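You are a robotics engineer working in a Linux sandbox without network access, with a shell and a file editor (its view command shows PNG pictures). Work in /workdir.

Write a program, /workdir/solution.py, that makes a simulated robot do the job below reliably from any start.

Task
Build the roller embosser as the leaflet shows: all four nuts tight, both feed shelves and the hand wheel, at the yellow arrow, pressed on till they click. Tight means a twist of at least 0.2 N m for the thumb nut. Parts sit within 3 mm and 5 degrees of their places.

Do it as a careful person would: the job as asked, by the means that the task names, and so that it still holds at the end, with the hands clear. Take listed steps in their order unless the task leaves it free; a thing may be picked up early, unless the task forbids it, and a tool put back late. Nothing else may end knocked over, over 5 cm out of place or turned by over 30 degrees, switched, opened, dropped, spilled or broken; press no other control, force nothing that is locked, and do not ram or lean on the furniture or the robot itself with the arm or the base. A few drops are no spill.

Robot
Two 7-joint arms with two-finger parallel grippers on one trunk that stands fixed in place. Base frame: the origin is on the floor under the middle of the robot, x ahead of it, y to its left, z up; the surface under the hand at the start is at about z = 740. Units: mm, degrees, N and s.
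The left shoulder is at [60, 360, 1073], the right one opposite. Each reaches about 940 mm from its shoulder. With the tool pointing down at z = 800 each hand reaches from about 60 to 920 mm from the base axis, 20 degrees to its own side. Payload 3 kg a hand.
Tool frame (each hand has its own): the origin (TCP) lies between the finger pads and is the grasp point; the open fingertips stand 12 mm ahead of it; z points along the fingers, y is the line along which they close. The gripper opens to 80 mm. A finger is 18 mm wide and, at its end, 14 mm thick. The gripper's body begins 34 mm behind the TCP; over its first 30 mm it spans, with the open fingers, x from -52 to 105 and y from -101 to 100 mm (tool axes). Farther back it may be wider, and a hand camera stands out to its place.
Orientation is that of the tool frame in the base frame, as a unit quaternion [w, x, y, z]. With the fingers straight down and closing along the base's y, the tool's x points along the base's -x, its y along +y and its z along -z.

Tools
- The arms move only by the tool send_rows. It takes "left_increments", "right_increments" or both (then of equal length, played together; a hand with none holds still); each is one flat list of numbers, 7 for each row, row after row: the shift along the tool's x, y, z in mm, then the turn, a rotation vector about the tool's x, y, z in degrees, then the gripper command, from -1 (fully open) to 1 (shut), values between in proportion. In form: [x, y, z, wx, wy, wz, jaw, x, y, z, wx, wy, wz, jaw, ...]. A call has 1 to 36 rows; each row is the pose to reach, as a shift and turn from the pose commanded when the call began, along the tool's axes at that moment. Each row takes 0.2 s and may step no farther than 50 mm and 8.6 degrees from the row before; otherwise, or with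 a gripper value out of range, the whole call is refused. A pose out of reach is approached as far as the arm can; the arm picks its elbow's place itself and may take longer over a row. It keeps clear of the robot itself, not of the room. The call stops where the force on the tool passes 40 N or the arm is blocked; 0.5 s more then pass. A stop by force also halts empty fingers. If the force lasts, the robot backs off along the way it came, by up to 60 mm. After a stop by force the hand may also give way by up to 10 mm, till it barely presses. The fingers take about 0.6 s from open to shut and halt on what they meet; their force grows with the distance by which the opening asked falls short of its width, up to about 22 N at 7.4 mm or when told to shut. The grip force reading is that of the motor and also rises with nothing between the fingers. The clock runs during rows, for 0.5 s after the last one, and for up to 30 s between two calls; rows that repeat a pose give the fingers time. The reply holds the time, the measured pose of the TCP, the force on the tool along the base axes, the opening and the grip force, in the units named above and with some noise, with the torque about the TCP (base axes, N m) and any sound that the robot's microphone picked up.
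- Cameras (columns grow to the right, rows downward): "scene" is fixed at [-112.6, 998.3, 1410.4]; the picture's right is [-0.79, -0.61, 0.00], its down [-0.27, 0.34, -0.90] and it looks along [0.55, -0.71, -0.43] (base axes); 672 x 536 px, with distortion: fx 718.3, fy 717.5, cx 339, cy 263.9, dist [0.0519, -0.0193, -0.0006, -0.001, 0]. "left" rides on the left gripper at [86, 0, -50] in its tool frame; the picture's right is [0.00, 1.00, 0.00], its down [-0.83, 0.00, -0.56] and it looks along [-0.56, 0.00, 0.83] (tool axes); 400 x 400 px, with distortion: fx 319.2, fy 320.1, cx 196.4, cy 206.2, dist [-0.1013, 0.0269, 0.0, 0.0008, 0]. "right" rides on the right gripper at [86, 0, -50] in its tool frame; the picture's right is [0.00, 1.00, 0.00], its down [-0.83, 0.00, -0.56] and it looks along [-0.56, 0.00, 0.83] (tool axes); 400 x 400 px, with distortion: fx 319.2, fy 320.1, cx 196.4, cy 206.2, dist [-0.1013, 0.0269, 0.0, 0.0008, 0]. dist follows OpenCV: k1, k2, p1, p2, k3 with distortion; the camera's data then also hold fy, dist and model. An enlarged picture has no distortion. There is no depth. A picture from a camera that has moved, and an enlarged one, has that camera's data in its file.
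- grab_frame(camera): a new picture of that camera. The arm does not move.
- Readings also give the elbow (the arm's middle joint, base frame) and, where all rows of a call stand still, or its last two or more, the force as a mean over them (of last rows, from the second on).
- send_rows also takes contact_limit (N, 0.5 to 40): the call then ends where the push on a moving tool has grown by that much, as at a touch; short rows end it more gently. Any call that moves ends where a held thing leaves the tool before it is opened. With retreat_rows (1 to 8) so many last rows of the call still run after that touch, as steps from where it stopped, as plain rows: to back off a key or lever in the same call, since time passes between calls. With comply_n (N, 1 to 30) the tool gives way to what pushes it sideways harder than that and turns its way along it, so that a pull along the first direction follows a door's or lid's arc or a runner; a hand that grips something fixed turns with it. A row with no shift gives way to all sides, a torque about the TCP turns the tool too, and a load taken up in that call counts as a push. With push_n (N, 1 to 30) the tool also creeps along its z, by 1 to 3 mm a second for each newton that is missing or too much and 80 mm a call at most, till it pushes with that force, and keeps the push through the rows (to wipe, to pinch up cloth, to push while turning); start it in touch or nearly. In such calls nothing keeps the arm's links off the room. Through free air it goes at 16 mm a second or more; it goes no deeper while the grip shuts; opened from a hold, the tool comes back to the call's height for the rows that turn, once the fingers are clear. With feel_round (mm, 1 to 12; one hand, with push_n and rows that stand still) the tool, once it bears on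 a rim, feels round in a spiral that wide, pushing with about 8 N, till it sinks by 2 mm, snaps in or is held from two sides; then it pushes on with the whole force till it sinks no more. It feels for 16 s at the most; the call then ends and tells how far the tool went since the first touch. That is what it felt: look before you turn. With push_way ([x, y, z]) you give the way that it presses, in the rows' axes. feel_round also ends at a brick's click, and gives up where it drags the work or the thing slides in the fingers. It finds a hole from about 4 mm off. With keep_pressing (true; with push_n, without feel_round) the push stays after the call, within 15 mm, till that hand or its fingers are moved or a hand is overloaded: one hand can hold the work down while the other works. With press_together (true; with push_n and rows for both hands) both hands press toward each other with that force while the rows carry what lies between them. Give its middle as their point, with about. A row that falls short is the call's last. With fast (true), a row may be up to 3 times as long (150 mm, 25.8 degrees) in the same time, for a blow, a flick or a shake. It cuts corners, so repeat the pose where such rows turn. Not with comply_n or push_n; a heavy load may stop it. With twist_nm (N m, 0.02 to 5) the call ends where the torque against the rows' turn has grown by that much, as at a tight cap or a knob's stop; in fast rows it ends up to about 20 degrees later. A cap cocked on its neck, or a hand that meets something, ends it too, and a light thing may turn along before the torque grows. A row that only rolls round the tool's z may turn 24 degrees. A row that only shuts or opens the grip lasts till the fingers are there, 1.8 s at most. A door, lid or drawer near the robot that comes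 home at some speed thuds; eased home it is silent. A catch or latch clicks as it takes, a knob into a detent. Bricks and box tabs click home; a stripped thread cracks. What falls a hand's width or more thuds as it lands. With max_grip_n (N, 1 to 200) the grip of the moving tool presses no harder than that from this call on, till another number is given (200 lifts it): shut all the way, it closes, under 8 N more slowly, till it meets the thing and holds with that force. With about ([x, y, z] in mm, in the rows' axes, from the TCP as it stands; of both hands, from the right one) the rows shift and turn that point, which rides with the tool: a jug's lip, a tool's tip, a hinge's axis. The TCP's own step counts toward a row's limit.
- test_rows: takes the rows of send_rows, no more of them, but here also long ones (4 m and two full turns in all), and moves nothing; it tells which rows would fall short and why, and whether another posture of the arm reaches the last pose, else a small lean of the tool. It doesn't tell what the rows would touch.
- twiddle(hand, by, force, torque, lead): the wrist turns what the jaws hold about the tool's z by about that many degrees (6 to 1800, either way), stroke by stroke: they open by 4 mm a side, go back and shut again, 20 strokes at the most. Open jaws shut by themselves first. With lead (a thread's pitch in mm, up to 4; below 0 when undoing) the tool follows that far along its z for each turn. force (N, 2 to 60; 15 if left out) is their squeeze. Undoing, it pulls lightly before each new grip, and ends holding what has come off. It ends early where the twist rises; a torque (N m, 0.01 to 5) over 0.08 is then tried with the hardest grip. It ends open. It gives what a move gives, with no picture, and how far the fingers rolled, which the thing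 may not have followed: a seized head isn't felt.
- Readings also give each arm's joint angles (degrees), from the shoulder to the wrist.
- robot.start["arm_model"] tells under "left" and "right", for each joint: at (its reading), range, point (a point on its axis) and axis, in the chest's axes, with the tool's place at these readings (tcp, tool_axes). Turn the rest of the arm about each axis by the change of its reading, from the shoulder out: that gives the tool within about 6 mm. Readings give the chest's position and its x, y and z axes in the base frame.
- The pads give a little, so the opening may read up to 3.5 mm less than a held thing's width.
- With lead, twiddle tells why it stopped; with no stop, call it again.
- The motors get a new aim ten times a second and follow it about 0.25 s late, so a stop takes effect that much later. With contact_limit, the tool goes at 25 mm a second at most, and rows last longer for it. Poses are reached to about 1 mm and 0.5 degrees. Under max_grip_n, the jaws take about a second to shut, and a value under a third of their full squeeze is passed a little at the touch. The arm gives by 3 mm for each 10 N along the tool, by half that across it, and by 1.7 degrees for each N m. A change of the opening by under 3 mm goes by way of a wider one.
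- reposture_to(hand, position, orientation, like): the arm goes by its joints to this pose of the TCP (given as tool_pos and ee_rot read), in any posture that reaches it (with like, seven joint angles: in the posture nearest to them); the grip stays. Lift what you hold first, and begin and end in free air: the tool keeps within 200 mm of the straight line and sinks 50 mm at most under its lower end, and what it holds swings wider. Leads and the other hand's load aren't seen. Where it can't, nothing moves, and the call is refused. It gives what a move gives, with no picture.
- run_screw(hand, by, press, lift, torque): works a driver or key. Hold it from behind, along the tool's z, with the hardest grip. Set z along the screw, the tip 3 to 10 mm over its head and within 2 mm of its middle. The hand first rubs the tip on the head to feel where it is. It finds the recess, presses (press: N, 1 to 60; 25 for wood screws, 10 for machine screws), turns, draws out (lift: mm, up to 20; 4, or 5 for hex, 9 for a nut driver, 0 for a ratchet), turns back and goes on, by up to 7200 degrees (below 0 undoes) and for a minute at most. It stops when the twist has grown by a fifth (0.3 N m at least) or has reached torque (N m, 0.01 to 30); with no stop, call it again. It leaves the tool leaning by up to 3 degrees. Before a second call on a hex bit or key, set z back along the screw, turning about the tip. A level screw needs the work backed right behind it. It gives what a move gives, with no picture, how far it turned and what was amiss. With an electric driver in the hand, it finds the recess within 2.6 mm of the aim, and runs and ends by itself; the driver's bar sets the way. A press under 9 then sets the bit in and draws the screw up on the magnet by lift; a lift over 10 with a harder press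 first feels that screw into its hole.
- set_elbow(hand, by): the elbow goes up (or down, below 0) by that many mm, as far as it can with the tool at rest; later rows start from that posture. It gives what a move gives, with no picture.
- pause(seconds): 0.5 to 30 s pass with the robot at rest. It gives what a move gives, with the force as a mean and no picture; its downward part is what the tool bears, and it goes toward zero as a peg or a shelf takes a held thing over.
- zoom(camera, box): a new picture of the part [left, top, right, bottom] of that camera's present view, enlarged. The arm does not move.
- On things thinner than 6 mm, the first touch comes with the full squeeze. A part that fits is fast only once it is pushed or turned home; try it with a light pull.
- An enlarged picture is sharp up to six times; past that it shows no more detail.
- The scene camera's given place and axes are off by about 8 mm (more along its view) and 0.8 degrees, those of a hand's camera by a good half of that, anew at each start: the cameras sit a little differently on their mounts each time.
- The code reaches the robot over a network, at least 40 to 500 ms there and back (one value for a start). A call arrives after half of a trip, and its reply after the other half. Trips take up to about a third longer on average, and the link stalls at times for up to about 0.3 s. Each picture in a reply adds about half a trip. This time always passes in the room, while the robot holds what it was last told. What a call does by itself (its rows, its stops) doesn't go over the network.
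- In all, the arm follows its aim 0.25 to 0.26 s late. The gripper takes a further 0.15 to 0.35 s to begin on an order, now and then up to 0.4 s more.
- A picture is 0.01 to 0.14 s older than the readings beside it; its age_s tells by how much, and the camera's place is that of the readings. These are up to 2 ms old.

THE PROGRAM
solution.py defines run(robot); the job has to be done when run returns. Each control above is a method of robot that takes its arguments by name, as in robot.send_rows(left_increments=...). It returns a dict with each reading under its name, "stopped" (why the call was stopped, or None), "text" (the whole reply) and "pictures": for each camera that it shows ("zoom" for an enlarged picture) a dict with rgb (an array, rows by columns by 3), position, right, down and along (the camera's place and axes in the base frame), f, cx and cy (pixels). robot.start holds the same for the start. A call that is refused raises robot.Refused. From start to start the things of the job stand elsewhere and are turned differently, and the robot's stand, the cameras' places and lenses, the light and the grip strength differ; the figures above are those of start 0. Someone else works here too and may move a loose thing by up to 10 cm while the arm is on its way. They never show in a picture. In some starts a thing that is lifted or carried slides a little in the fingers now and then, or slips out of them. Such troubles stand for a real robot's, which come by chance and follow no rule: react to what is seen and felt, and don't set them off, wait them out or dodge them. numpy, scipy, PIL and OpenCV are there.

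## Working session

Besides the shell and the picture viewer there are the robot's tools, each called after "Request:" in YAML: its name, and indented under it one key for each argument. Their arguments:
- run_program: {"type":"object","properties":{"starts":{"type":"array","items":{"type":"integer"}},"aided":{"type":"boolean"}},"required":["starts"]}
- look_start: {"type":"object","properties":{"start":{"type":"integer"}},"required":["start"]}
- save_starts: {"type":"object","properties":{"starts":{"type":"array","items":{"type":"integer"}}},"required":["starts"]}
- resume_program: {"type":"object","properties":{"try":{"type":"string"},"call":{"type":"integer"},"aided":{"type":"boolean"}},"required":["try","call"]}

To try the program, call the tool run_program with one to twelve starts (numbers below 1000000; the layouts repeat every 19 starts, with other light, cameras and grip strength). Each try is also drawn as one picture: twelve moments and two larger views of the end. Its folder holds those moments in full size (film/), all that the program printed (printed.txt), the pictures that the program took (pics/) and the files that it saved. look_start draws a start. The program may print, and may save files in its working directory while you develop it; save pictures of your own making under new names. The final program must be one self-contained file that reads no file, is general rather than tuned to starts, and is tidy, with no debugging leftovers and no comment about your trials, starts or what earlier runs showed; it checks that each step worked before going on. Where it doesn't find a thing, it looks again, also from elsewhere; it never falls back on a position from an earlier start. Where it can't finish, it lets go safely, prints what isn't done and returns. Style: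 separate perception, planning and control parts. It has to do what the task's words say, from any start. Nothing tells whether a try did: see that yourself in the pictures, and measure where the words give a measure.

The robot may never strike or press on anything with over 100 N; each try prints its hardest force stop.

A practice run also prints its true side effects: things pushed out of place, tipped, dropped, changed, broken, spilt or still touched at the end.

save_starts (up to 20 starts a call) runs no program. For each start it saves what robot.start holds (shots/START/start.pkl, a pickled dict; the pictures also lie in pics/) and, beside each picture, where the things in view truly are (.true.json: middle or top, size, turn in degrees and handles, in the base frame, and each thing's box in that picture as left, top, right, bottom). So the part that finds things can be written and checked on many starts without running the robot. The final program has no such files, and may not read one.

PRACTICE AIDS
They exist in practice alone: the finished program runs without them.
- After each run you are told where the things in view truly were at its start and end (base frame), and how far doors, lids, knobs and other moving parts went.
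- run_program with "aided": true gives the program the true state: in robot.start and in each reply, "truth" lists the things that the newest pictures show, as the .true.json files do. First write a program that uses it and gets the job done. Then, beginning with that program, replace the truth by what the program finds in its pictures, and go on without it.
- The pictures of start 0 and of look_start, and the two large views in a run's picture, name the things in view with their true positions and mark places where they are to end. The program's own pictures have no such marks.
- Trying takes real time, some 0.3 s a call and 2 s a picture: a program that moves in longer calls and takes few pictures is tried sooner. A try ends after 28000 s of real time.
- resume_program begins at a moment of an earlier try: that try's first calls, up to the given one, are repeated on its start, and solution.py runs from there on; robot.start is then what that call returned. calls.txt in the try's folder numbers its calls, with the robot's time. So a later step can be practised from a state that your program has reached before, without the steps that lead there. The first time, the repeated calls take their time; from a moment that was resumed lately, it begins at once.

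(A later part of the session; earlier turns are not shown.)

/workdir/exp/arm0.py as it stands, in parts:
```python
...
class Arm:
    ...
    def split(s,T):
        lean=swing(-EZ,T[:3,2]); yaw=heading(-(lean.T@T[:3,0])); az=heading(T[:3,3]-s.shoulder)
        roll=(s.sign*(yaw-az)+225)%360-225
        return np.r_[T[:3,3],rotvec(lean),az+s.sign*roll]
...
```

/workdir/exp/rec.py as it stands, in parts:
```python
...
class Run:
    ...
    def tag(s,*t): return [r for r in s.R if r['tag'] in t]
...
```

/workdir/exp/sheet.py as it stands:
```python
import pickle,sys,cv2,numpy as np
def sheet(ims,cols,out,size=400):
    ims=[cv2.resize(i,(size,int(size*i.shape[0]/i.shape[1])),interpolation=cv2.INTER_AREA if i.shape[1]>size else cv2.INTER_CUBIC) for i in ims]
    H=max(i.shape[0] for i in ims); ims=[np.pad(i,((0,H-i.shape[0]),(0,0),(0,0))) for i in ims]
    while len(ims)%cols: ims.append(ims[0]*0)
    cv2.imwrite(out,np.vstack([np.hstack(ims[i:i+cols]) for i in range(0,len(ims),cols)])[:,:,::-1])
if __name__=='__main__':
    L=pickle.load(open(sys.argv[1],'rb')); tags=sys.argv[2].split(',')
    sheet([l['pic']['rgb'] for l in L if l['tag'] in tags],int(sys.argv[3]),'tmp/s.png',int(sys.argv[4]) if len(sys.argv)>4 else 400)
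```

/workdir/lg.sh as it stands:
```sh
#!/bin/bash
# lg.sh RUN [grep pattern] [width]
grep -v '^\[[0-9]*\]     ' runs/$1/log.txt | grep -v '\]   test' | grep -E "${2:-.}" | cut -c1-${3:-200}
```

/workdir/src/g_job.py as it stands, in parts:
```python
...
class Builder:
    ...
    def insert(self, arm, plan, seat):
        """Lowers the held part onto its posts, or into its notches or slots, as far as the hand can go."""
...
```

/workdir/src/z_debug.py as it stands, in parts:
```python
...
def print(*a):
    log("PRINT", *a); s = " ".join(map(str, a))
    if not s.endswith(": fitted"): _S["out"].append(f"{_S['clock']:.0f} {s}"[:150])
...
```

```bash
cd /workdir; for s in 0 3 4 8 9 10 13 15; do echo "== $s"; ./lg.sh 018_start$s 'CAL|FIND' 520 | head -4; done
```

```text
== 0
[160] CAL 7 [580.0, -56.0, 739.6] y-94.4 t0.0 0.77 TRUE[580.0, -56.0, 800.0] y-95.0 t0 ['[3.0, -0.2, -6.9][0.5, -0.1, -0.1]', '[0.7, 2.6, 3.8][0.4, -0.2, 0.0]']
[160] CAL 14 [580.3, -56.0, 739.7] y-94.6 t0.0 0.74 TRUE[580.0, -56.0, 800.0] y-95.0 t0 ['[2.8, -0.9, -6.4][0.3, -0.1, -0.1]', '[1.6, 2.4, 4.2][0.3, -0.3, 0.1]']
[160] FIND 27s {'leaflet': 1, 'board': 2} [1, 2, 3, 4, 5, 6, 7, 8, 9, 10] board 0.61 [590, -311, 743] t0; board 0.66 [584, 210, 743] t0; leaflet 0.57 [820, -32, 740] t0
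[160] FIND 215s {'black': 2, 'grey': 1, 'white': 2, 'pink': 1, 'shelf': 2, 'red': 2, 'bridge': 1, 'nut': 4, 'wheel': 1} [1, 2, 3, 4, 5, 6, 7, 8, 9, 10] bridge 0.79 [707, -335, 750] t1; red 0.87 [815, 287, 745] t2; shelf 0.69 [463, 360, 776] t5; black 0.82 [694, 396, 758] t1; white 0.72 [610, 430, 754] t1; pink 0.60 [530, -314, 767] t0; white 0.77 [676, 197, 762] t1; grey 0.62 [465, -317, 766] t0; red 0.78 [621, 319, 753] t6; black 0.80 [609, 154, 765] t0; shelf 0.65 [429, 86, 774] t12; wheel 0.62 [606, -311, 773] t
== 3
[146] CAL 8 [440.5, -209.4, 739.5] y-89.5 t0.0 0.72 TRUE[441.0, -209.0, 800.0] y-90.0 t0 ['[-0.1, 3.4, 3.0][-0.5, 0.2, 0.0]', '[-1.3, 2.8, 0.2][0.2, -0.1, -0.2]']
[146] CAL 14 [440.5, -209.4, 739.4] y-89.5 t0.0 0.7 TRUE[441.0, -209.0, 800.0] y-90.0 t0 ['[0.5, 2.8, 2.8][-0.6, 0.1, 0.0]', '[-1.4, 2.2, 0.3][0.1, -0.1, -0.2]']
[146] FIND 33s {'leaflet': 1, 'board': 2} [1, 2, 3, 4, 5, 6, 7, 8, 9, 10] board 0.63 [434, -461, 743] t0; board 0.65 [434, 61, 743] t0; leaflet 0.57 [665, -250, 740] t0
[146] FIND 202s {'black': 2, 'grey': 1, 'white': 2, 'pink': 1, 'shelf': 2, 'red': 2, 'bridge': 1, 'nut': 4, 'wheel': 1} [1, 2, 3, 4, 5, 6, 7, 8, 9, 10] bridge 0.89 [549, -486, 750] t0; shelf 0.69 [301, 261, 771] t0; shelf 0.74 [285, 16, 778] t0; grey 0.60 [310, -460, 766] t0; red 0.77 [664, 83, 744] t2; white 0.72 [300, -141, 755] t1; white 0.73 [446, -40, 762] t1; pink 0.49 [378, -453, 753] t0; red 0.82 [319, 128, 753] t3; black 0.61 [493, 186, 764] t6; black 0.71 [488, 94, 763] t1; nut 0.79 [393, -26, 753] t12; w
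== 4
[163] CAL 7 [489.5, -100.0, 739.9] y-89.8 t0.0 0.76 TRUE[490.0, -100.0, 800.0] y-90.0 t0 ['[2.3, 2.7, 5.4][0.6, 0.2, -0.5]', '[-0.7, 0.9, -2.3][0.0, -0.1, 0.2]']
[163] CAL 14 [489.7, -100.0, 740.0] y-90.0 t0.0 0.72 TRUE[490.0, -100.0, 800.0] y-90.0 t0 ['[3.4, 2.1, 5.6][0.4, -0.0, -0.4]', '[0.4, 1.3, -2.3][0.1, -0.3, 0.4]']
[163] FIND 29s {'leaflet': 1, 'board': 2} [1, 2, 3, 4, 5, 6, 7, 8, 9, 10] board 0.64 [484, -372, 744] t0; board 0.67 [484, 160, 743] t0; leaflet 0.59 [722, -87, 741] t0
[163] FIND 198s {'black': 2, 'grey': 1, 'white': 2, 'pink': 1, 'shelf': 2, 'red': 2, 'bridge': 1, 'nut': 4, 'wheel': 1} [1, 2, 3, 4, 5, 6, 7, 8, 9, 10] bridge 0.88 [593, -378, 751] t0; shelf 0.63 [385, 374, 768] t1; white 0.80 [552, 344, 755] t1; grey 0.75 [360, -365, 768] t1; black 0.76 [722, 294, 758] t1; black 0.70 [637, -21, 757] t1; pink 0.67 [425, -369, 767] t0; shelf 0.67 [362, 156, 779] t1; white 0.78 [392, 54, 761] t1; red 0.83 [602, 239, 753] t2; red 0.82 [460, 211, 752] t3; wheel 0.73 [501, -372, 774] t0
== 8
[151] CAL 7 [584.6, 12.7, 739.9] y-89.2 t0.0 0.77 TRUE[585.0, 14.0, 800.0] y-89.0 t0 ['[3.3, -2.7, 4.3][-0.1, 0.0, 0.5]', '[-1.4, 3.3, 3.9][0.0, -0.0, -0.1]']
[151] CAL 14 [584.9, 13.3, 740.1] y-89.1 t0.0 0.74 TRUE[585.0, 14.0, 800.0] y-89.0 t0 ['[2.7, -3.2, 5.5][-0.2, 0.2, 0.3]', '[-1.2, 3.1, 4.2][0.0, 0.0, -0.2]']
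[151] FIND 23s {'leaflet': 1, 'board': 2} [1, 2, 3, 4, 5, 6, 7, 8, 9, 10] board 0.57 [584, 260, 744] t0; leaflet 0.56 [808, -65, 740] t0
[151] FIND 235s {'black': 2, 'grey': 1, 'white': 2, 'pink': 1, 'shelf': 2, 'red': 2, 'bridge': 1, 'nut': 4, 'wheel': 1} [1, 2, 3, 4, 5, 6, 7, 8, 9, 10] bridge 0.79 [690, -285, 751] t0; shelf 0.70 [447, 385, 772] t1; shelf 0.71 [583, 347, 779] t1; pink 0.62 [524, -303, 767] t0; grey 0.67 [459, -311, 768] t0; black 0.77 [720, 247, 764] t0; white 0.70 [680, 452, 755] t1; black 0.77 [594, 249, 765] t1; red 0.80 [839, 331, 746] t1; red 0.75 [815, 246, 746] t6; white 0.66 [730, 30, 754] t2; wheel 0.69 [599, -295, 774] t0
== 9
[148] CAL 8 [439.8, 0.2, 739.9] y-90.2 t0.0 0.71 TRUE[440.0, 0.0, 800.0] y-90.0 t0 ['[-2.2, 0.8, -4.4][0.1, 0.5, 0.3]', '[2.3, -1.6, -1.2][0.2, 0.1, -0.1]']
[148] CAL 14 [439.7, 0.3, 739.8] y-89.9 t0.0 0.71 TRUE[440.0, 0.0, 800.0] y-90.0 t0 ['[-3.0, 0.0, -3.9][0.0, 0.6, 0.0]', '[0.9, -1.5, -1.2][0.2, 0.4, -0.4]']
[148] FIND 30s {'leaflet': 1, 'board': 2} [1, 2, 3, 4, 5, 6, 7, 8, 9, 10] board 0.78 [435, 261, 743] t0; board 0.69 [436, -295, 744] t0; leaflet 0.51 [677, -27, 741] t0
[148] FIND 188s {'black': 2, 'grey': 1, 'white': 2, 'pink': 1, 'shelf': 2, 'red': 2, 'bridge': 1, 'nut': 4, 'wheel': 1} [1, 2, 3, 4, 5, 6, 7, 8, 9, 10] bridge 0.83 [542, -313, 751] t0; shelf 0.61 [470, 441, 780] t2; shelf 0.64 [279, 198, 776] t5; pink 0.60 [378, -285, 764] t1; black 0.74 [440, 226, 765] t2; red 0.82 [313, -42, 743] t1; grey 0.60 [314, -273, 766] t1; white 0.66 [588, -24, 754] t1; white 0.69 [254, 401, 757] t4; red 0.73 [345, 441, 746] t7; black 0.68 [480, 358, 765] t2; wheel 0.59 [451, -297, 774] t
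== 10
[158] CAL 8 [492.6, -109.7, 739.8] y157.8 t0.0 0.79 TRUE[493.0, -110.0, 800.0] y158.0 t0 ['[2.2, 3.4, 4.2][0.1, 0.5, 0.1]', '[1.9, -3.5, -3.5][0.6, 0.1, -0.1]']
[158] CAL 14 [492.5, -109.7, 739.7] y157.9 t0.1 0.77 TRUE[493.0, -110.0, 800.0] y158.0 t0 ['[2.2, 3.5, 4.4][0.1, 0.5, -0.1]', '[1.1, -4.3, -3.2][0.5, 0.2, -0.2]']
[158] FIND 29s {'leaflet': 1, 'board': 2} [1, 2, 3, 4, 5, 6, 7, 8, 9, 10] board 0.67 [535, 160, 743] t0; leaflet 0.59 [746, -100, 740] t0; board 0.58 [531, -382, 744] t0
[158] FIND 191s {'black': 2, 'grey': 1, 'white': 2, 'pink': 1, 'shelf': 2, 'red': 2, 'bridge': 1, 'nut': 4, 'wheel': 1} [1, 2, 3, 4, 5, 6, 7, 8, 9, 10] bridge 0.87 [648, -431, 751] t0; black 0.81 [670, -114, 756] t0; shelf 0.72 [394, 283, 776] t5; white 0.76 [725, 172, 759] t6; black 0.76 [710, 312, 758] t1; shelf 0.72 [400, 84, 776] t6; pink 0.66 [472, -376, 767] t0; red 0.81 [511, 368, 746] t4; grey 0.74 [407, -369, 766] t0; white 0.79 [594, 252, 763] t0; red 0.87 [414, 184, 753] t1; wheel 0.77 [547, -382, 774] t
== 13
[165] CAL 7 [550.0, -146.5, 740.1] y75.7 t0.0 0.75 TRUE[550.0, -147.0, 800.0] y76.0 t0 ['[-4.0, 2.5, 4.6][-0.2, 0.2, 0.1]', '[-6.5, 4.2, 3.9][-0.0, 0.1, 0.2]']
[165] CAL 14 [550.3, -146.6, 739.7] y75.6 t0.0 0.73 TRUE[550.0, -147.0, 800.0] y76.0 t0 ['[-4.2, 2.5, 5.1][-0.2, 0.2, 0.2]', '[-6.1, 3.1, 4.2][-0.1, 0.1, 0.2]']
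[165] FIND 18s {'leaflet': 1, 'board': 2} [1, 2, 3, 4, 5, 6, 7, 8, 9, 10] board 0.59 [644, -458, 743] t0; board 0.68 [635, 110, 744] t0; leaflet 0.59 [863, -69, 740] t0
[165] FIND 206s {'black': 2, 'grey': 1, 'white': 2, 'pink': 1, 'shelf': 2, 'red': 2, 'bridge': 1, 'nut': 4, 'wheel': 1} [1, 2, 3, 4, 5, 6, 7, 8, 9, 10] bridge 0.85 [767, -424, 750] t0; pink 0.66 [585, -467, 767] t0; black 0.76 [805, 165, 763] t10; white 0.77 [533, 307, 755] t3; shelf 0.65 [755, -204, 772] t1; white 0.75 [768, 265, 754] t1; red 0.84 [659, 286, 745] t0; black 0.77 [674, 124, 765] t0; shelf 0.61 [512, 90, 777] t3; grey 0.54 [520, -476, 768] t1; red 0.76 [686, 33, 753] t2; wheel 0.77 [659, -456, 776] t
== 15
```

```bash
cd /workdir; ./lg.sh 018_start0 'BASE|HELD' 170 | sed -n '1,200p' | awk -F'[][]' '$2>700 && $2<900'; echo; ./lg.sh 018_start4 . 190 | awk -F'[][]' '$2>163 && $2<450'
```

```text
[726] HELD red 68 0.93 [0.5, 0.4, 0.4][0.0, -0.0, -0.1] [586.6, 23.7, 874.0] y-94.8 t0.2 TRUE[586.0, 24.0, 875.0] y85.0 t1
[726] BASE [68] True 0.77 [-0.7, 0.4, 0.0][-0.0, 0.0, 0.1] [579.8, -55.6, 739.8] y-94.4 t0.0 TRUE[580.0, -56.0, 800.0] y-95.0 t0
[737] BASE [69] True 0.71 [-0.3, -0.0, 0.1][-0.0, 0.0, 0.0] [579.5, -55.6, 739.8] y-94.4 t0.0 TRUE[580.0, -56.0, 800.0] y-95.0 t0
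[779] HELD red 73 0.84 [-1.3, 0.1, 1.2][0.2, -0.9, -0.3] [574.0, -135.7, 872.5] y-94.2 t0.9 TRUE[573.0, -136.0, 874.0] y86.0 t1
[779] BASE [73] True 0.78 [0.4, 0.1, -0.0][-0.0, -0.0, -0.2] [579.9, -55.5, 739.8] y-94.6 t0.0 TRUE[580.0, -56.0, 800.0] y-95.0 t0
[791] BASE [74] True 0.76 [-0.3, 0.1, 0.0][-0.0, -0.0, -0.0] [579.6, -55.4, 739.8] y-94.6 t0.0 TRUE[580.0, -56.0, 800.0] y-95.0 t0
[834] HELD bridge 78 0.73 [0.8, -0.5, -0.6][0.0, 0.3, -0.1] [580.3, -56.2, 873.2] y-94.5 t0.4 TRUE[580.0, -56.0, 884.0] y85.0 t0
[834] BASE [78] False 0.0 [0.0, 0.0, 0.0][0.0, 0.0, 0.0] [579.6, -55.4, 739.8] y-94.6 t0.0 TRUE[580.0, -56.0, 800.0] y-95.0 t0
[886] HELD bridge 82 0.71 [0.6, -0.2, -0.4][0.0, 0.7, -0.0] [578.6, -55.8, 872.8] y-94.4 t0.6 TRUE[579.0, -56.0, 884.0] y86.0 t1
[886] BASE [82] False 0.0 [0.0, 0.0, 0.0][0.0, 0.0, 0.0] [579.6, -55.4, 739.8] y-94.6 t0.0 TRUE[580.0, -56.0, 800.0] y-95.0 t0

[211] AGAIN black 0s [25, 26] 0.71 [722.0, 293.5, 757.6] y101.7 t0.4 d[0.1, -0.3, -0.1][0.4, 0.5, -0.0] TRUE[722.0, 293.0, 758.0] y-78.0 t0
[211] PLAN 1s black arm1 w20/38 lean 0>0 to [489.6, -180.0, 775.9] y-90.0 t0.0 grasp[0.0, 0.0, 10.0]
[223] CONF 27 [-0.0, 0.3, 0.5][-0.6, 0.5, -0.4] TRUE[722.0, 293.0, 758.0] y-78.0 t0
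[240] HELD black 28 0.75 [-3.7, -0.2, 1.2][-0.0, 1.7, -0.0] [485.6, -179.3, 886.8] y-90.1 t1.7 TRUE[488.0, -179.0, 889.0] y90.0 t0
[240] BASE [28] True 0.71 [-0.7, 0.4, 0.0][0.0, 0.0, 0.0] [488.9, -99.7, 740.1] y-90.0 t0.0 TRUE[490.0, -100.0, 800.0] y-90.0 t0
[245] HELD black 29 0.77 [0.2, 0.3, -0.7][0.0, -0.7, -0.1] [489.2, -179.8, 887.7] y-90.0 t0.9 TRUE[492.0, -180.0, 889.0] y90.0 t2
[245] BASE [29] True 0.65 [0.0, 0.0, 0.0][-0.0, 0.0, -0.0] [489.0, -99.6, 740.1] y-90.1 t0.0 TRUE[490.0, -100.0, 800.0] y-90.0 t0
[261] BASE [30] True 0.48 [-0.1, 0.0, 0.0][0.0, 0.0, 0.0] [488.9, -99.6, 740.1] y-90.1 t0.0 TRUE[490.0, -100.0, 800.0] y-90.0 t0
[261] SEAT black [30] 0.69 [0.9, -0.1, 86.3][-0.3, 0.1, 0.0] [488.7, -180.5, 862.2] y-90.0 t0.3 TRUE[491.0, -181.0, 863.0] y90.0 t0
[273] BASE [30, 31, 32] True 0.61 [0.5, -0.3, 0.2][-0.0, 0.0, 0.1] [489.4, -99.9, 740.3] y-89.9 t0.0 TRUE[490.0, -100.0, 800.0] y-90.0 t0
[273] SEAT black [30, 31, 32] 0.67 [0.9, 0.7, 87.0][0.2, -0.7, -0.0] [490.2, -180.8, 863.1] y-90.0 t0.7 TRUE[491.0, -181.0, 863.0] y90.0 t0
[273] PRINT black foot block: it doesn't sit in its place
[299] AGAIN black 0s [33, 34] 0.75 [636.5, -21.0, 757.6] y29.9 t0.4 d[-0.9, -0.3, 0.3][0.0, 0.5, 0.0] TRUE[637.0, -20.0, 758.0] y-150.0 t0
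[308] PLAN 5s black arm1 w20/38 lean 0>0 to [489.4, -179.9, 776.1] y-89.9 t0.0 grasp[0.0, 0.0, 10.0]
[321] CONF 35 [0.4, 0.1, -0.2][-0.1, 0.6, -0.2] TRUE[637.0, -20.0, 758.0] y-150.0 t0
[361] FIND 11s {'black': 1} [36, 37, 38] black 0.74 [632, -9, 758] t1
[361] PRINT black foot block: it slipped out of the fingers
[389] AGAIN black 0s [39, 40] 0.77 [631.2, -8.8, 757.6] y27.2 t1.1 d[-0.3, 0.3, -0.3][0.0, -0.2, -0.2] TRUE[632.0, -8.0, 758.0] y-153.0 t0
[397] PLAN 5s black arm1 w20/38 lean 1>0 to [489.4, -179.9, 776.1] y-89.9 t0.0 grasp[0.0, 0.0, 10.0]
[409] CONF 41 [0.3, -0.0, -0.0][-0.0, 0.7, 0.0] TRUE[632.0, -8.0, 758.0] y-153.0 t0
[425] HELD black 42 0.82 [-1.5, -0.0, 1.2][-0.1, 0.2, 0.0] [488.3, -179.6, 885.6] y-89.7 t0.4 TRUE[490.0, -180.0, 886.0] y90.0 t0
[425] BASE [42] True 0.68 [-0.2, 0.2, -0.1][-0.0, -0.0, -0.1] [489.2, -99.7, 740.2] y-90.1 t0.0 TRUE[490.0, -100.0, 800.0] y-90.0 t0
[435] BASE [43] True 0.68 [-0.3, 0.1, -0.0][0.0, 0.0, 0.0] [488.9, -99.7, 740.2] y-90.1 t0.0 TRUE[490.0, -100.0, 800.0] y-90.0 t0
[435] SEAT black [43] 0.63 [-0.2, -0.4, 34.3][-0.1, 0.1, 0.0] [488.5, -179.4, 810.3] y-90.0 t0.1 TRUE[491.0, -180.0, 812.0] y90.0 t0
[447] BASE [43, 44, 45] True 0.65 [0.4, -0.2, 0.2][0.0, -0.0, 0.1] [489.3, -99.9, 740.4] y-90.0 t0.0 TRUE[490.0, -100.0, 800.0] y-90.0 t0
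[447] SEAT black [43, 44, 45] 0.55 [-0.1, 0.8, 36.0][0.9, 0.1, 0.4] [490.2, -179.7, 812.2] y-89.5 t0.9 TRUE[491.0, -180.0, 812.0] y90.0 t0
[447] PRINT black foot block: it doesn't sit in its place
```

```bash
cd /workdir; ./lg.sh 018_start9 . 190 | awk -F'[][]' '$2>150 && $2<330'; echo;  awk -F'[][]' '$2>205 && $2<256' runs/018_start9/log.txt | grep -v '  test' | cut -c1-210
```

```text
[194] AGAIN black 0s [25, 26] 0.77 [439.4, 225.7, 765.7] y73.5 t0.8 d[-0.7, -0.5, 1.1][-0.9, 0.8, -0.1] TRUE[440.0, 225.0, 766.0] y-106.0 t0
[200] PLAN 6s black arm-1 w20/38 lean 1>0 to [439.5, 80.3, 775.6] y-89.9 t0.0 grasp[0.0, 0.0, 10.0]
[214] CONF 27 [-0.2, -1.2, -1.1][-0.0, -0.4, 0.0] TRUE[440.0, 225.0, 766.0] y-106.0 t0
[226] HELD black 28 0.83 [-1.6, 1.4, 0.0][-0.1, 0.6, 0.1] [437.8, 77.8, 886.9] y-89.8 t0.4 TRUE[439.0, 79.0, 888.0] y-89.0 t0
[226] BASE [28] True 0.76 [0.1, -1.4, -0.1][0.0, -0.0, -0.1] [439.8, -1.1, 739.7] y-90.0 t0.0 TRUE[440.0, 0.0, 800.0] y-90.0 t0
[241] BASE [29] True 0.54 [0.3, -0.1, -0.1][0.0, -0.0, -0.0] [440.1, -1.2, 739.7] y-90.0 t0.0 TRUE[440.0, 0.0, 800.0] y-90.0 t0
[241] SEAT black [29] 0.64 [-0.7, -0.3, 85.8][-0.4, -0.2, 0.1] [439.6, 79.6, 861.3] y-89.9 t0.4 TRUE[441.0, 81.0, 863.0] y-90.0 t0
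[252] BASE [29, 30, 31] True 0.6 [-0.5, 0.5, 0.1][0.0, -0.0, 0.1] [439.6, -0.7, 739.8] y-89.9 t0.0 TRUE[440.0, 0.0, 800.0] y-90.0 t0
[252] SEAT black [29, 30, 31] 0.59 [-0.8, 1.1, 86.8][0.3, 0.9, -0.6] [440.4, 80.1, 862.4] y-90.5 t0.9 TRUE[441.0, 81.0, 863.0] y-90.0 t0
[252] PRINT black foot block: it doesn't sit in its place
[275] AGAIN black 0s [32, 33] 0.74 [480.4, 357.3, 765.0] y139.8 t0.8 d[0.2, -0.7, 0.1][-0.3, -0.9, -0.0] TRUE[481.0, 357.0, 766.0] y140.0 t0
[275] PLAN 2s black arm1 w20/38 lean 10>10 to [439.4, 79.3, 775.6] y-89.9 t0.0 grasp[0.0, 14.7, 9.9]
[285] CONF 34 [-0.3, 0.1, 0.5][-0.3, -0.5, -0.1] TRUE[481.0, 357.0, 766.0] y140.0 t0
[300] HELD black 35 0.77 [-0.6, -0.1, 0.0][0.1, -0.3, -0.0] [439.6, 79.6, 886.0] y-90.1 t0.3 TRUE[439.0, 80.0, 887.0] y-90.0 t0
[300] BASE [35] False 0.07 [0.0, 0.0, 0.0][0.0, 0.0, 0.0] [439.6, -0.7, 739.8] y-89.9 t0.0 TRUE[443.0, -18.0, 800.0] y-91.0 t0
[324] BASE [36, 37] True 0.72 [-0.0, 0.0, 0.0][0.0, -0.0, 0.0] [442.7, -18.0, 740.1] y-90.6 t0.0 TRUE[443.0, -18.0, 800.0] y-91.0 t0
[324] PRINT black foot block: the base had to be looked for

[206]     send r 21  [443.2, 183.8, 901.7] F [-0.1, 0.9, -0.3] w 38.2 j [32, 33, 25, 99, -16, 49, -90]  
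[207]     send r 1  [445.3, 224.6, 892.4] F [-0.4, -1.2, 0.3] w 38.2 j   
[212]     send r 7 {'contact_limit': 10} [442.6, 223.9, 821.4] F [0.0, -0.3, 0.9] w 38.2 j [37, 47, 23, 90, -22, 47, -94]  
[212]     send r 1  [442.5, 223.8, 821.2] F [-0.5, -0.1, 0.2] w 38.2 j   
[214]     send r 3 {'contact_limit': 10} [440.3, 225.6, 820.4] F [0.2, -0.2, -0.8] w 38.2 j [37, 47, 23, 90, -22, 47, -94]  
[214]     send r 1  [440.3, 225.5, 820.3] F [-0.1, -0.1, 0.3] w 38.2 j   
[214] CONF 27 [-0.2, -1.2, -1.1][-0.0, -0.4, 0.0] TRUE[440.0, 225.0, 766.0] y-106.0 t0
[216]     send r 1  [439.0, 224.0, 818.5] F [-0.4, 0.3, 0.2] w 38.2 j   
[218]     send r 6 {'contact_limit': 6} [440.1, 225.5, 774.5] F [0.3, 0.6, 0.3] w 38.2 j [38, 52, 21, 88, -24, 43, -92]  
[220]     send r 1  [440.2, 225.5, 774.7] F [0.4, 0.1, 0.7] w 19.7 j   
[221]     send r 3 {'contact_limit': 14.0} [439.8, 225.2, 787.0] F [0.4, 0.3, -1.0] w 19.7 j [38, 50, 22, 89, -24, 43, -93]  
[223]     send r 10  [439.1, 82.0, 895.2] F [-1.3, -0.5, -0.9] w 19.7 j [17, 22, 32, 120, -18, 41, -118]  
[224]     send r 1  [439.1, 82.0, 895.1] F [0.3, -0.3, -0.5] w 19.7 j   
[225]     send r 3  [439.5, 79.1, 896.9] F [-0.5, 0.2, -0.5] w 19.7 j [17, 22, 32, 120, -17, 41, -119]  
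[226]     send r 1  [439.4, 79.2, 896.9] F [-1.1, -0.1, 0.1] w 19.7 j   
[226] HELD black 28 0.83 [-1.6, 1.4, 0.0][-0.1, 0.6, 0.1] [437.8, 77.8, 886.9] y-89.8 t0.4 TRUE[439.0, 79.0, 888.0] y-89.0 t0
[226] BASE [28] True 0.76 [0.1, -1.4, -0.1][0.0, -0.0, -0.1] [439.8, -1.1, 739.7] y-90.0 t0.0 TRUE[440.0, 0.0, 800.0] y-90.0 t0
[228]     send r 3  [441.8, 79.0, 897.6] F [-0.3, -0.7, -0.3] w 19.7 j [17, 23, 32, 119, -17, 42, -119]  
[228]     send r 1  [441.8, 79.0, 897.7] F [0.0, 0.2, -1.1] w 19.7 j   
[230]     send r 3  [442.0, 80.4, 895.8] F [0.1, -0.3, -0.4] w 19.7 j [17, 23, 32, 119, -17, 42, -119]  
[230]     send r 1  [442.0, 80.4, 895.9] F [0.1, 0.6, -1.0] w 19.7 j   
[232]     send r 20 {'contact_limit': 10.0, 'comply_n': 2} [441.8, 81.0, 887.4] F [-0.3, 0.2, 0.7] w 19.7 j [17, 24, 31, 119, -18, 41, -118] STOP row 6: changed 
[233]     send r 19 {'contact_limit': 8.3, 'comply_n': 2} [441.1, 81.1, 886.6] F [-0.5, 0.2, -0.2] w 19.7 j [18, 24, 31, 119, -18, 41, -118] STOP row 3: changed 
[235]     send r 19 {'contact_limit': 9.2, 'comply_n': 2} [441.0, 81.1, 871.6] F [-0.7, 0.6, 0.4] w 19.7 j [18, 26, 30, 119, -20, 39, -117] STOP row 8: changed 
[236]     send r 14 {'contact_limit': 8.6, 'comply_n': 2} [441.0, 81.1, 871.6] F [0.1, 0.4, 0.5] w 19.7 j [18, 26, 30, 119, -20, 39, -117] STOP row 3: changed 
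[237]     send r 14 {'contact_limit': 8.5, 'comply_n': 2} [441.0, 81.0, 871.6] F [0.1, -0.7, 0.5] w 19.7 j [18, 26, 30, 119, -20, 39, -117] STOP row 3: changed 
[239]     send r 1  [440.9, 81.1, 871.6] F [0.6, 1.0, 0.6] w 29.8 j   
[240]     send r 3  [441.1, 80.0, 893.3] F [-0.4, 1.0, 0.7] w 29.8 j [17, 23, 32, 119, -18, 41, -118]  
[241]     send r 1  [441.2, 80.1, 893.2] F [0.5, -0.2, 0.4] w 29.8 j   
[241] BASE [29] True 0.54 [0.3, -0.1, -0.1][0.0, -0.0, -0.0] [440.1, -1.2, 739.7] y-90.0 t0.0 TRUE[440.0, 0.0, 800.0] y-90.0 t0
[241] SEAT black [29] 0.64 [-0.7, -0.3, 85.8][-0.4, -0.2, 0.1] [439.6, 79.6, 861.3] y-89.9 t0.4 TRUE[441.0, 81.0, 863.0] y-90.0 t0
[248]     send r 17  [424.7, 39.8, 913.2] F [-0.2, -0.4, 0.3] w 79.6 j [29, 12, 18, 128, -6, 39, -17]  
[248]     send r 1  [424.7, 39.8, 913.2] F [-0.6, -0.1, 0.3] w 79.6 j   
[252]     send r 11  [466.4, 46.1, 916.3] F [-0.2, -0.6, -0.8] w 79.6 j [20, 18, 24, 121, -11, 42, -76]  
[252]     send r 1  [466.4, 46.1, 916.4] F [0.4, -0.2, -0.1] w 79.6 j   
[252] BASE [29, 30, 31] True 0.6 [-0.5, 0.5, 0.1][0.0, -0.0, 0.1] [439.6, -0.7, 739.8] y-89.9 t0.0 TRUE[440.0, 0.0, 800.0] y-90.0 t0
[252] SEAT black [29, 30, 31] 0.59 [-0.8, 1.1, 86.8][0.3, 0.9, -0.6] [440.4, 80.1, 862.4] y-90.5 t0.9 TRUE[441.0, 81.0, 863.0] y-90.0 t0
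[252] PRINT black foot block: it doesn't sit in its place
```

```bash
cd /workdir; for s in 0 4 8 9 10 13; do echo "== $s"; ./lg.sh 018_start$s 'SEAT' 130 | cut -d' ' -f1,3- | sed -E 's/\[[0-9, ]+\] ([01]\.)/\1/' | cut -c1-75; done
```

```text
== 0
[248] black 0.69 [0.2, -0.0, -1.2][0.2, 0.3, 0.2] [586.0, 24.1, 774.5] y-94
[300] black 0.67 [-0.1, 0.1, -1.0][0.7, 0.0, -0.1] [573.5, -135.1, 774.6] y
[352] grey 0.72 [1.7, 0.3, -0.2][-0.0, 0.0, -0.2] [580.7, -58.2, 787.9] y-9
[403] white 0.7 [0.1, -0.5, 0.4][-0.5, -0.1, 0.2] [585.8, 24.3, 809.1] y-94
[459] white 0.66 [0.0, 0.6, 0.3][-0.6, -0.0, 0.2] [574.0, -135.3, 809.0] y-
[513] pink 0.63 [1.5, 1.1, 0.7][-0.0, -0.5, 0.0] [581.5, -57.9, 819.5] y-94
[590] shelf 0.54 [0.1, 0.2, -0.5][-0.2, -0.1, 0.1] [622.9, -60.1, 782.3] y-
[681] shelf 0.55 [0.3, -0.3, 0.1][0.7, -0.1, -0.2] [537.3, -52.8, 782.9] y-
[737] red 0.76 [-0.0, 0.7, -0.2][0.1, 0.4, 0.3] [586.3, 24.1, 829.4] y-94.2
[791] red 0.74 [-0.3, 1.0, -0.3][-0.0, 0.0, -0.0] [574.2, -134.9, 829.4] y-
== 4
[261] black 0.69 [0.9, -0.1, 86.3][-0.3, 0.1, 0.0] [488.7, -180.5, 862.2] y
[273] black 0.67 [0.9, 0.7, 87.0][0.2, -0.7, -0.0] [490.2, -180.8, 863.1] y
[435] black 0.63 [-0.2, -0.4, 34.3][-0.1, 0.1, 0.0] [488.5, -179.4, 810.3] 
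[447] black 0.55 [-0.1, 0.8, 36.0][0.9, 0.1, 0.4] [490.2, -179.7, 812.2] y-
[623] black 0.67 [0.3, 0.4, -1.6][0.3, -0.0, -0.2] [490.4, -20.3, 774.4] y-
[877] black 0.69 [0.1, 0.2, -1.4][0.4, 0.2, 0.2] [489.7, -180.0, 774.5] y-9
[947] grey 0.64 [-0.2, 0.0, 0.4][-0.1, 1.2, -0.7] [489.4, -100.1, 788.8] y-
[997] white 0.62 [0.3, 0.9, 51.2][-0.1, 0.0, 0.1] [489.4, -180.0, 860.1] y-
[1008] white 0.69 [0.1, 0.9, 51.4][0.2, 0.1, 0.2] [489.8, -180.1, 860.4] y-
[1060] white 0.67 [0.4, 0.3, -0.0][0.2, -0.0, -0.3] [489.8, -180.5, 808.9] 
[1121] white 0.68 [0.4, -0.4, -0.2][0.2, -0.1, -0.3] [489.5, -20.5, 808.7] 
[1170] pink 0.64 [-0.1, -0.3, 0.0][0.1, -1.1, -0.3] [489.0, -100.6, 818.9] 
[1292] shelf 0.43 [0.4, -0.7, 0.0][1.6, 0.1, -0.2] [531.4, -100.7, 782.8] y
[1304] shelf 0.57 [-0.4, -0.0, -1.2][-0.7, 0.5, 0.2] [532.2, -100.0, 781.7]
[1434] shelf 0.37 [-0.2, 0.7, 0.8][-1.2, 0.5, 0.0] [446.9, -100.0, 783.9] y
[1446] shelf 0.46 [0.3, 0.3, -0.2][0.9, 0.1, 0.3] [446.6, -100.4, 782.9] y-
[1518] red 0.77 [-0.5, -0.1, -0.7][0.5, 0.4, -0.3] [489.3, -179.4, 829.2] y
[1570] red 0.74 [-0.9, -0.1, 0.1][-0.8, 0.3, 0.2] [490.0, -19.0, 830.0] y-9
== 8
[228] black 0.69 [0.1, 0.4, -1.8][0.5, 0.1, 0.0] [583.7, 92.8, 774.1] y-89.
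[288] black 0.69 [0.3, -1.2, -1.9][-0.3, 0.1, 0.5] [584.8, -67.8, 774.0] y-
[342] grey 0.73 [1.0, 0.4, -0.5][0.0, 0.0, -0.2] [585.6, 12.4, 788.1] y-89.
[395] white 0.69 [0.6, -0.0, 0.3][-0.3, -0.0, 0.2] [583.1, 92.7, 809.3] y-8
[443] white 0.64 [0.1, -0.4, 0.4][-0.6, -0.0, -0.3] [585.5, -67.1, 809.2] y
[494] pink 0.7 [1.0, -0.4, 0.0][0.0, -0.3, -0.0] [584.8, 12.6, 819.2] y-89.
[562] shelf 0.51 [-0.0, 0.1, -0.3][-0.4, -0.1, -0.1] [628.0, 13.4, 782.8] y
[633] shelf 0.48 [-0.2, 0.1, -0.6][0.0, -0.4, 0.1] [541.9, 11.7, 782.3] y-8
[684] red 0.71 [-0.6, 0.1, -0.6][-0.3, 0.4, 0.4] [583.7, 93.5, 829.1] y-88.
[743] red 0.75 [0.4, -0.4, 20.2][-0.3, 0.3, 0.1] [585.5, -67.9, 850.1] y-88
[754] red 0.74 [0.6, 0.7, 20.7][0.1, 0.0, 0.5] [586.8, -67.9, 850.6] y-88.7
[796] red 0.81 [-0.3, 0.1, -0.7][0.4, 0.5, -0.1] [586.0, -65.8, 829.2] y-89
== 9
[241] black 0.64 [-0.7, -0.3, 85.8][-0.4, -0.2, 0.1] [439.6, 79.6, 861.3] y
[252] black 0.59 [-0.8, 1.1, 86.8][0.3, 0.9, -0.6] [440.4, 80.1, 862.4] y-9
[555] black 0.65 [-0.6, -0.2, 86.0][-0.0, -0.3, 0.1] [444.0, 60.8, 861.8] y
[566] black 0.61 [-0.8, 0.8, 86.8][0.0, 0.9, -0.3] [444.8, 61.3, 862.6] y-9
[626] black 0.67 [0.2, -1.0, -2.2][-0.8, 0.2, -0.4] [440.5, -98.0, 773.5] y
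[682] black 0.69 [0.3, 0.4, -2.3][0.8, -0.4, 0.7] [445.0, 61.5, 773.4] y-90
[745] grey 0.71 [-0.7, 0.8, 0.1][0.0, 0.4, 0.1] [443.7, -17.4, 788.4] y-90.
[798] white 0.67 [-0.5, -0.9, 0.6][-0.1, -0.4, 0.1] [441.4, -98.3, 809.4] y
[928] white 0.65 [-0.4, -0.2, 0.8][-0.2, -0.1, -0.2] [444.1, 62.2, 809.7] y
[996] pink 0.65 [-1.1, 0.9, 0.7][-0.0, 0.7, -0.0] [443.7, -17.0, 819.5] y-9
[1078] shelf 0.51 [-0.0, 0.5, -0.2][-0.6, 0.1, 0.1] [485.7, -19.0, 782.8] y
[1166] shelf 0.58 [0.2, -0.4, -0.2][0.6, -0.0, -0.2] [399.6, -18.2, 782.6] 
[1222] red 0.76 [0.4, -0.5, 0.6][-0.3, -0.5, -0.5] [443.7, 61.6, 830.3] y-9
[1407] red 0.75 [0.1, -0.5, 19.5][-0.8, 0.1, -0.6] [440.9, -98.2, 849.3] y-
[1418] red 0.76 [0.2, 0.6, 20.7][0.2, 0.7, -0.4] [442.2, -98.3, 850.7] y-90
[1461] red 0.76 [0.4, 0.1, -0.7][-0.1, -0.4, 0.4] [442.4, -98.8, 829.2] y-9
== 10
[288] black 0.69 [0.0, 0.4, -1.5][0.1, 0.1, -0.0] [417.8, -79.6, 774.1] y15
[345] black 0.71 [0.0, 0.6, -1.1][-0.1, -0.1, -0.0] [566.1, -139.9, 774.6] 
[398] grey 0.68 [-0.0, -0.7, -1.0][0.0, 0.8, 0.1] [492.6, -109.8, 787.0] y1
[451] white 0.65 [-0.1, -0.6, 0.7][-0.2, -0.1, -0.3] [418.3, -78.7, 809.2] 
[503] white 0.66 [-0.1, -0.0, 9.4][0.7, -2.3, 0.0] [566.3, -139.5, 818.0] y
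[514] white 0.72 [-0.1, -0.0, 9.6][0.7, -2.2, 0.1] [566.5, -139.4, 818.3] y
[580] white 0.64 [0.1, -0.3, 0.6][-0.3, 0.1, -0.2] [566.1, -139.2, 809.3] y
[630] pink 0.7 [1.3, -0.2, 0.2][0.0, -0.4, -0.0] [491.8, -109.2, 818.9] y15
[709] shelf 0.49 [0.3, 0.2, -0.3][-0.3, 0.2, 0.4] [476.5, -149.9, 782.6] y1
[795] shelf 0.41 [0.3, 0.7, 0.0][-0.5, -0.3, -0.1] [508.5, -70.4, 782.9] y1
[807] shelf 0.53 [-0.0, 1.1, -0.1][0.2, 0.0, -0.2] [508.3, -70.9, 782.7] y1
[885] red 0.8 [-0.9, -0.4, -0.6][-0.1, -0.4, -0.2] [567.1, -139.7, 829.2] y
[935] red 0.72 [-0.3, -0.1, -0.0][-0.2, 0.2, -0.2] [418.2, -79.3, 829.6] y1
== 13
[250] black 0.66 [-0.6, -0.1, -1.0][-0.5, 1.5, 0.5] [570.9, -70.5, 774.5] y
[460] black 0.68 [-0.0, -0.3, -1.4][-0.5, 0.1, 0.1] [531.1, -224.5, 774.2] 
[519] grey 0.73 [-0.8, -0.2, -0.2][-0.0, 0.1, 0.1] [550.1, -147.1, 788.1] y
[575] white 0.63 [0.3, 0.1, 0.6][0.3, 0.2, 0.1] [570.8, -69.3, 809.4] y75.7
[637] white 0.65 [-0.6, -0.3, 0.4][0.1, 0.1, -0.3] [530.9, -225.3, 809.0] y
[703] pink 0.67 [-1.3, 0.2, 0.2][0.0, 0.4, -0.2] [549.5, -147.6, 818.9] y75
[788] shelf 0.6 [-0.3, 0.3, -0.5][-0.2, 0.0, 0.2] [508.3, -136.0, 782.5] y7
[883] shelf 0.56 [-0.2, -0.1, -0.7][0.2, 0.1, -0.0] [592.0, -157.5, 782.3] 
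[940] red 0.75 [-0.5, 0.2, -0.6][-0.4, 1.3, -0.2] [570.4, -70.2, 829.1] y75
[1003] red 0.77 [-0.0, 0.1, -0.4][-0.1, 0.7, -0.4] [530.7, -224.5, 829.4] y
```

```bash
cd /workdir; ./lg.sh 018_start4 . 200 | awk -F'[][]' '($2>1170 && $2<1235) || ($2>1304 && $2<1400)'; echo; ./lg.sh 018_start9 . 200 | awk -F'[][]' '($2>1222 && $2<1400)'
```

```text
[1187] AGAIN shelf 0s [109, 110] 0.68 [384.0, 374.9, 772.4] y162.0 t0.1 d[0.5, -0.5, 0.9][-0.6, -0.1, -0.3] TRUE[384.0, 375.0, 773.0] y-18.0 t0
[1187] PLAN 1s shelf arm1 w6/24 lean 0>0 to [532.3, -100.9, 783.1] y-90.2 t0.0 grasp[46.0, 15.0, 35.0]
[1195] CONF 111 None TRUE[373.0, 443.0, 773.0] y-19.0 t0
[1195] PRINT feed shelf: it has been moved
[1213] FIND 7s {'shelf': 1} [112, 113] shelf 0.57 [361, 156, 780] t1
[1213] AGAIN shelf 9s [112, 113] 0.57 [361.3, 155.6, 780.4] y95.2 t0.7 d[0.3, 2.9, -2.1][12.7, -0.4, 0.0] TRUE[362.0, 156.0, 781.0] y-85.0 t0
[1228] PLAN 7s shelf arm-1 w6/24 lean 1>0 to [532.3, -100.9, 783.1] y-90.2 t0.0 grasp[46.0, 15.0, 35.0]
[1333] FIND 3s {'shelf': 1} [121, 122] 
[1333] AGAIN shelf 3s [121, 122] 0.01 [385.1, 375.9, 771.5] y162.5 t2.2 d[1.1, 1.0, -0.9][0.7, -2.0, 0.5] TRUE[373.0, 443.0, 773.0] y-19.0 t0
[1352] FIND 11s {'shelf': 1} [123, 124, 125] shelf 0.72 [372, 443, 773] t0
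[1352] PRINT feed shelf: it is not where it was seen
[1383] AGAIN shelf 0s [126, 127] 0.67 [372.2, 443.5, 772.6] y161.3 t0.2 d[0.4, 0.3, -0.2][-0.4, -0.1, -0.1] TRUE[373.0, 443.0, 773.0] y-19.0 t0
[1383] PLAN 1s shelf arm1 w6/24 lean 0>0 to [446.3, -100.2, 782.9] y-90.1 t0.0 grasp[46.0, -15.0, 35.0]
[1390] CONF 128 [-0.0, -0.0, -0.1][0.0, 0.0, 0.0] TRUE[373.0, 443.0, 773.0] y-19.0 t0

[1239] AGAIN red 0s [109, 110] 0.78 [312.3, -42.2, 745.9] y168.4 t1.7 d[-0.7, 0.4, 0.7][-0.1, 0.2, 0.1] TRUE[313.0, -43.0, 746.0] y-12.0 t0
[1239] PLAN 3s None
[1239] PLAN 17s red arm1 w74/80 lean 2>0 to [495.0, 330.0, 754.0] y-60.0 t0.0 grasp[-0.0, 0.0, 8.3]
[1239] PRINT red pressure block: setting it down elsewhere for a better grip
[1264] CONF 111 [0.2, -0.2, 0.3][-0.6, -0.6, 0.1] TRUE[313.0, -43.0, 746.0] y-12.0 t0
[1299] AGAIN red 0s [112, 113] 0.87 [494.4, 332.1, 753.3] y-59.8 t0.8 d[-0.6, 2.1, -0.7][0.8, 0.2, 0.2] TRUE[495.0, 332.0, 754.0] y-60.0 t0
[1299] PLAN 0s red arm1 w20/38 lean 1>0 to [442.4, -98.0, 829.7] y-90.7 t0.0 grasp[0.0, 0.0, 8.3]
[1311] CONF 114 None TRUE[534.0, 276.0, 754.0] y-60.0 t0
[1311] PRINT red pressure block: it has been moved
[1327] FIND 2s {'red': 1} [115, 116] 
[1327] AGAIN red 2s [115, 116] 0.00 [494.3, 331.8, 751.5] y-59.0 t3.4 d[-0.1, -0.3, -1.8][1.6, 2.2, 0.8] TRUE[534.0, 276.0, 754.0] y-60.0 t0
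[1347] FIND 8s {'red': 1} [117, 118, 119] red 0.85 [534, 277, 753] t1
[1347] PRINT red pressure block: it is not where it was seen
[1368] AGAIN red 0s [120, 121] 0.88 [533.5, 276.6, 753.0] y120.0 t0.6 d[-0.0, -0.6, 0.0][-0.4, -0.3, -0.0] TRUE[534.0, 276.0, 754.0] y-60.0 t0
[1368] PLAN 0s red arm1 w20/38 lean 1>0 to [442.4, -98.0, 829.7] y-90.7 t0.0 grasp[0.0, 0.0, 8.3]
[1379] CONF 122 [0.1, 0.3, 0.3][-0.0, 0.1, -0.0] TRUE[534.0, 276.0, 754.0] y-60.0 t0
[1396] HELD red 123 0.83 [-2.8, -0.4, 1.5][-0.0, -0.7, -0.1] [439.3, -97.9, 873.1] y-90.8 t1.0 TRUE[441.0, -98.0, 874.0] y89.0 t1
[1396] BASE [123] True 0.59 [-1.2, 0.2, 0.0][0.0, 0.0, 0.1] [442.1, -17.8, 740.0] y-90.6 t0.0 TRUE[443.0, -18.0, 800.0] y-91.0 t0
```

```bash
cd /workdir; cat > exp/t_err.py <<'EOF'
import sys; sys.path.insert(0,'/workdir/exp')
from rec import *
KN = {'embosser': 'base', 'black': 'black', 'white': 'white', 'red': 'red', 'grey': 'grey', 'pink': 'pink', 'cream': 'shelf', 'bridge': 'bridge', 'thumb': 'nut', 'hand': 'wheel'}
def tru(truth,kind,p):
    c=[np.array(t['centre']) for t in truth if (KN.get(t['name'].split()[0])==kind or kind in t['name']) and 'centre' in t]
    return min(c,key=lambda q:np.linalg.norm(q-p)) if c else None
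for name in sys.argv[1:]:
    R=Run(name); out={}
    B={r['pics'][0]:r for r in R.tag('base') if len(r['pics'])==1}
    for r in R.tag('held'):
        if r['kind'] in('bridge','shelf','grey','pink'): continue
        n=r['pics'][0]; m=R.meta[n]; t=tru(m['truth'],r['kind'],r['place'][:3,3]); tb=tru(m['truth'],'base',r['place'][:3,3])
        if t is None or tb is None: continue
        A=r['tool'][:3,:3]; e=(r['place'][:3,3]-t)@A; eb=(B[n]['place'][:3,3]-tb+[0,0,60])@A
        out.setdefault(m['cam'],[]).append(np.r_[e,eb[:2]])
    for c,v in out.items(): print(name,len(v),'held',np.mean(v,0)[:3].round(1),'sd',np.std(v,0)[:3].round(1),'base',np.mean(v,0)[3:].round(1),'sd',np.std(v,0)[3:].round(1))
EOF
python exp/t_err.py 018_start{0,4,8,9,10,13}; awk -F'[][]' '$2<140' runs/018_start15/log.txt | grep -v test | grep -v 'send . 1 ' | cut -c1-120 | tail -25; ls runs/018_start15/pics | wc -l
```

```text
018_start0 6 held [-0.5  0.2  0.8] sd [0.3 0.3 0.4] base [0.3 0.5] sd [0.1 0.1]
018_start4 5 held [-1.8  0.   0.8] sd [0.7 0.5 0.9] base [-0.8 -0.2] sd [0.4 0.4]
018_start4 5 held [-0.4  0.1  0.3] sd [0.5 0.2 0.4] base [0.2 0. ] sd [0.1 0.1]
018_start8 8 held [-0.9 -0.1  0.6] sd [0.5 0.8 0.3] base [ 0. -0.] sd [0.6 1.2]
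018_start8 1 held [-1.5 -0.1 -0. ] sd [0. 0. 0.] base [-0.  -0.3] sd [0. 0.]
018_start9 4 held [-1.1  0.6  0.7] sd [0.6 0.6 0.4] base [-0.3  0.5] sd [0.4 1. ]
018_start9 7 held [-1.1  0.2  0.7] sd [0.7 0.4 0.5] base [0.  2.4] sd [1.4 6.1]
018_start10 6 held [-0.6 -0.6  0.4] sd [0.6 0.4 0.4] base [ 0.2 -1. ] sd [0.2 0.2]
018_start10 1 held [-1.2  0.7  1.2] sd [0. 0. 0.] base [0.3 0.7] sd [0. 0.]
018_start13 8 held [-1.7 -0.2  1.2] sd [0.4 0.2 0.8] base [-0.8  0.1] sd [0.1 0.2]
[26]     send l 8  [591.2, 62.6, 1060.0] F [0.8, 1.1, -0.9] w 79.9 j [3, 15, 27, 101, -4, 69, 32]  
[29]     send l 8  [375.5, 108.1, 1082.6] F [-0.9, -0.2, -0.4] w 79.9 j [3, -17, 27, 131, 17, 82, 23]  
[34]     send l 12  [404.3, 600.1, 1076.3] F [-0.4, -0.1, 0.2] w 79.9 j [-19, -22, -14, 140, -6, 61, -30]  
[35]     repo l 0  [399.8, 599.8, 1079.9] F [0.2, -0.5, 0.2] w 79.9 j [-27, -23, -7, 141, -3, 61, -32]  
[38]     send r 7  [359.1, -429.4, 1080.7] F [0.1, 0.4, -0.3] w 80.2 j [-18, -31, 6, 145, 0, 85, -13]  
[41]     send r 9  [379.0, -170.5, 1078.5] F [-0.3, 0.7, -0.1] w 80.2 j [-5, -22, 28, 136, 17, 84, 14]  
[45]     send r 8  [596.9, -173.1, 1082.6] F [0.5, -0.2, -0.5] w 80.2 j [-6, 16, 27, 94, 0, 89, 21]  
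[48]     send r 5  [671.1, -198.2, 1056.9] F [0.0, 0.7, 0.2] w 80.2 j [-9, 20, 27, 94, -8, 72, 19]  
[51]     send r 9  [636.5, -441.1, 1082.0] F [-0.3, -0.4, 0.9] w 80.2 j [-22, 19, 18, 89, -7, 92, -3]  
[61]     send r 12  [514.5, -121.0, 976.0] F [0.4, 0.6, 0.0] w 80.2 j [-6, 4, 34, 128, -5, 53, -18]  
[66]     send r 14  [597.7, -120.0, 974.2] F [0.5, -0.6, -0.1] w 80.2 j [-14, 16, 41, 117, -21, 50, -91]  
[72]     send r 21  [503.8, -43.2, 974.8] F [-0.3, -0.3, -0.9] w 80.2 j [4, 8, 30, 124, 0, 50, 57]  
[73]     send r 3  [498.8, -39.4, 975.3] F [-0.1, 0.4, 0.3] w 80.2 j [5, 8, 30, 124, 0, 50, 64]  
[78]     send r 19  [500.7, -221.6, 916.3] F [0.2, -0.1, -0.4] w 80.2 j [-5, -1, 21, 149, 51, 26, -99]  
[87]     send r 9  [549.7, -78.2, 890.5] F [0.6, 0.2, -0.5] w 80.2 j [12, 18, 17, 123, -8, 38, -14]  
[91]     send r 11  [557.7, -81.2, 892.6] F [-0.6, -0.8, -0.6] w 80.2 j [3, 20, 26, 122, -14, 39, -70]  
[96]     send r 18  [545.3, -69.8, 893.2] F [0.1, -0.4, -0.5] w 80.2 j [22, 17, 8, 123, -4, 38, 43]  
[103]     send r 15  [401.0, -597.9, 1078.2] F [0.1, -0.5, 0.0] w 80.2 j [-6, -26, -26, 141, -12, 62, -24]  
[105]     repo r 0  [399.7, -599.8, 1080.1] F [-0.4, -1.5, -0.7] w 80.2 j [-27, -23, -7, 141, -3, 61, -32]  
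[110]     send l 18  [525.1, -14.9, 976.1] F [0.3, -0.2, -1.1] w 79.9 j [12, 18, 29, 110, -12, 58, -13]  
[115]     send l 14  [606.2, -29.1, 974.4] F [0.1, 0.1, -0.3] w 79.9 j [4, 31, 38, 96, -27, 60, -88]  
[121]     send l 21  [499.2, -91.0, 974.9] F [0.3, -0.8, 0.1] w 79.9 j [26, 21, 20, 104, -4, 56, 59]  
[122]     send l 3  [493.9, -93.8, 974.4] F [0.3, 0.4, -0.3] w 79.9 j [27, 21, 19, 105, -3, 56, 66]  
[127]     send l 19  [530.1, 85.7, 916.3] F [0.5, 0.2, 0.7] w 79.9 j [-17, 13, 45, 136, 29, 21, -81]  
[138]     send l 21  [372.3, 407.7, 1082.2] F [0.0, 0.5, 0.9] w 79.9 j [-49, -36, 29, 144, 23, 87, 17]  
132
```

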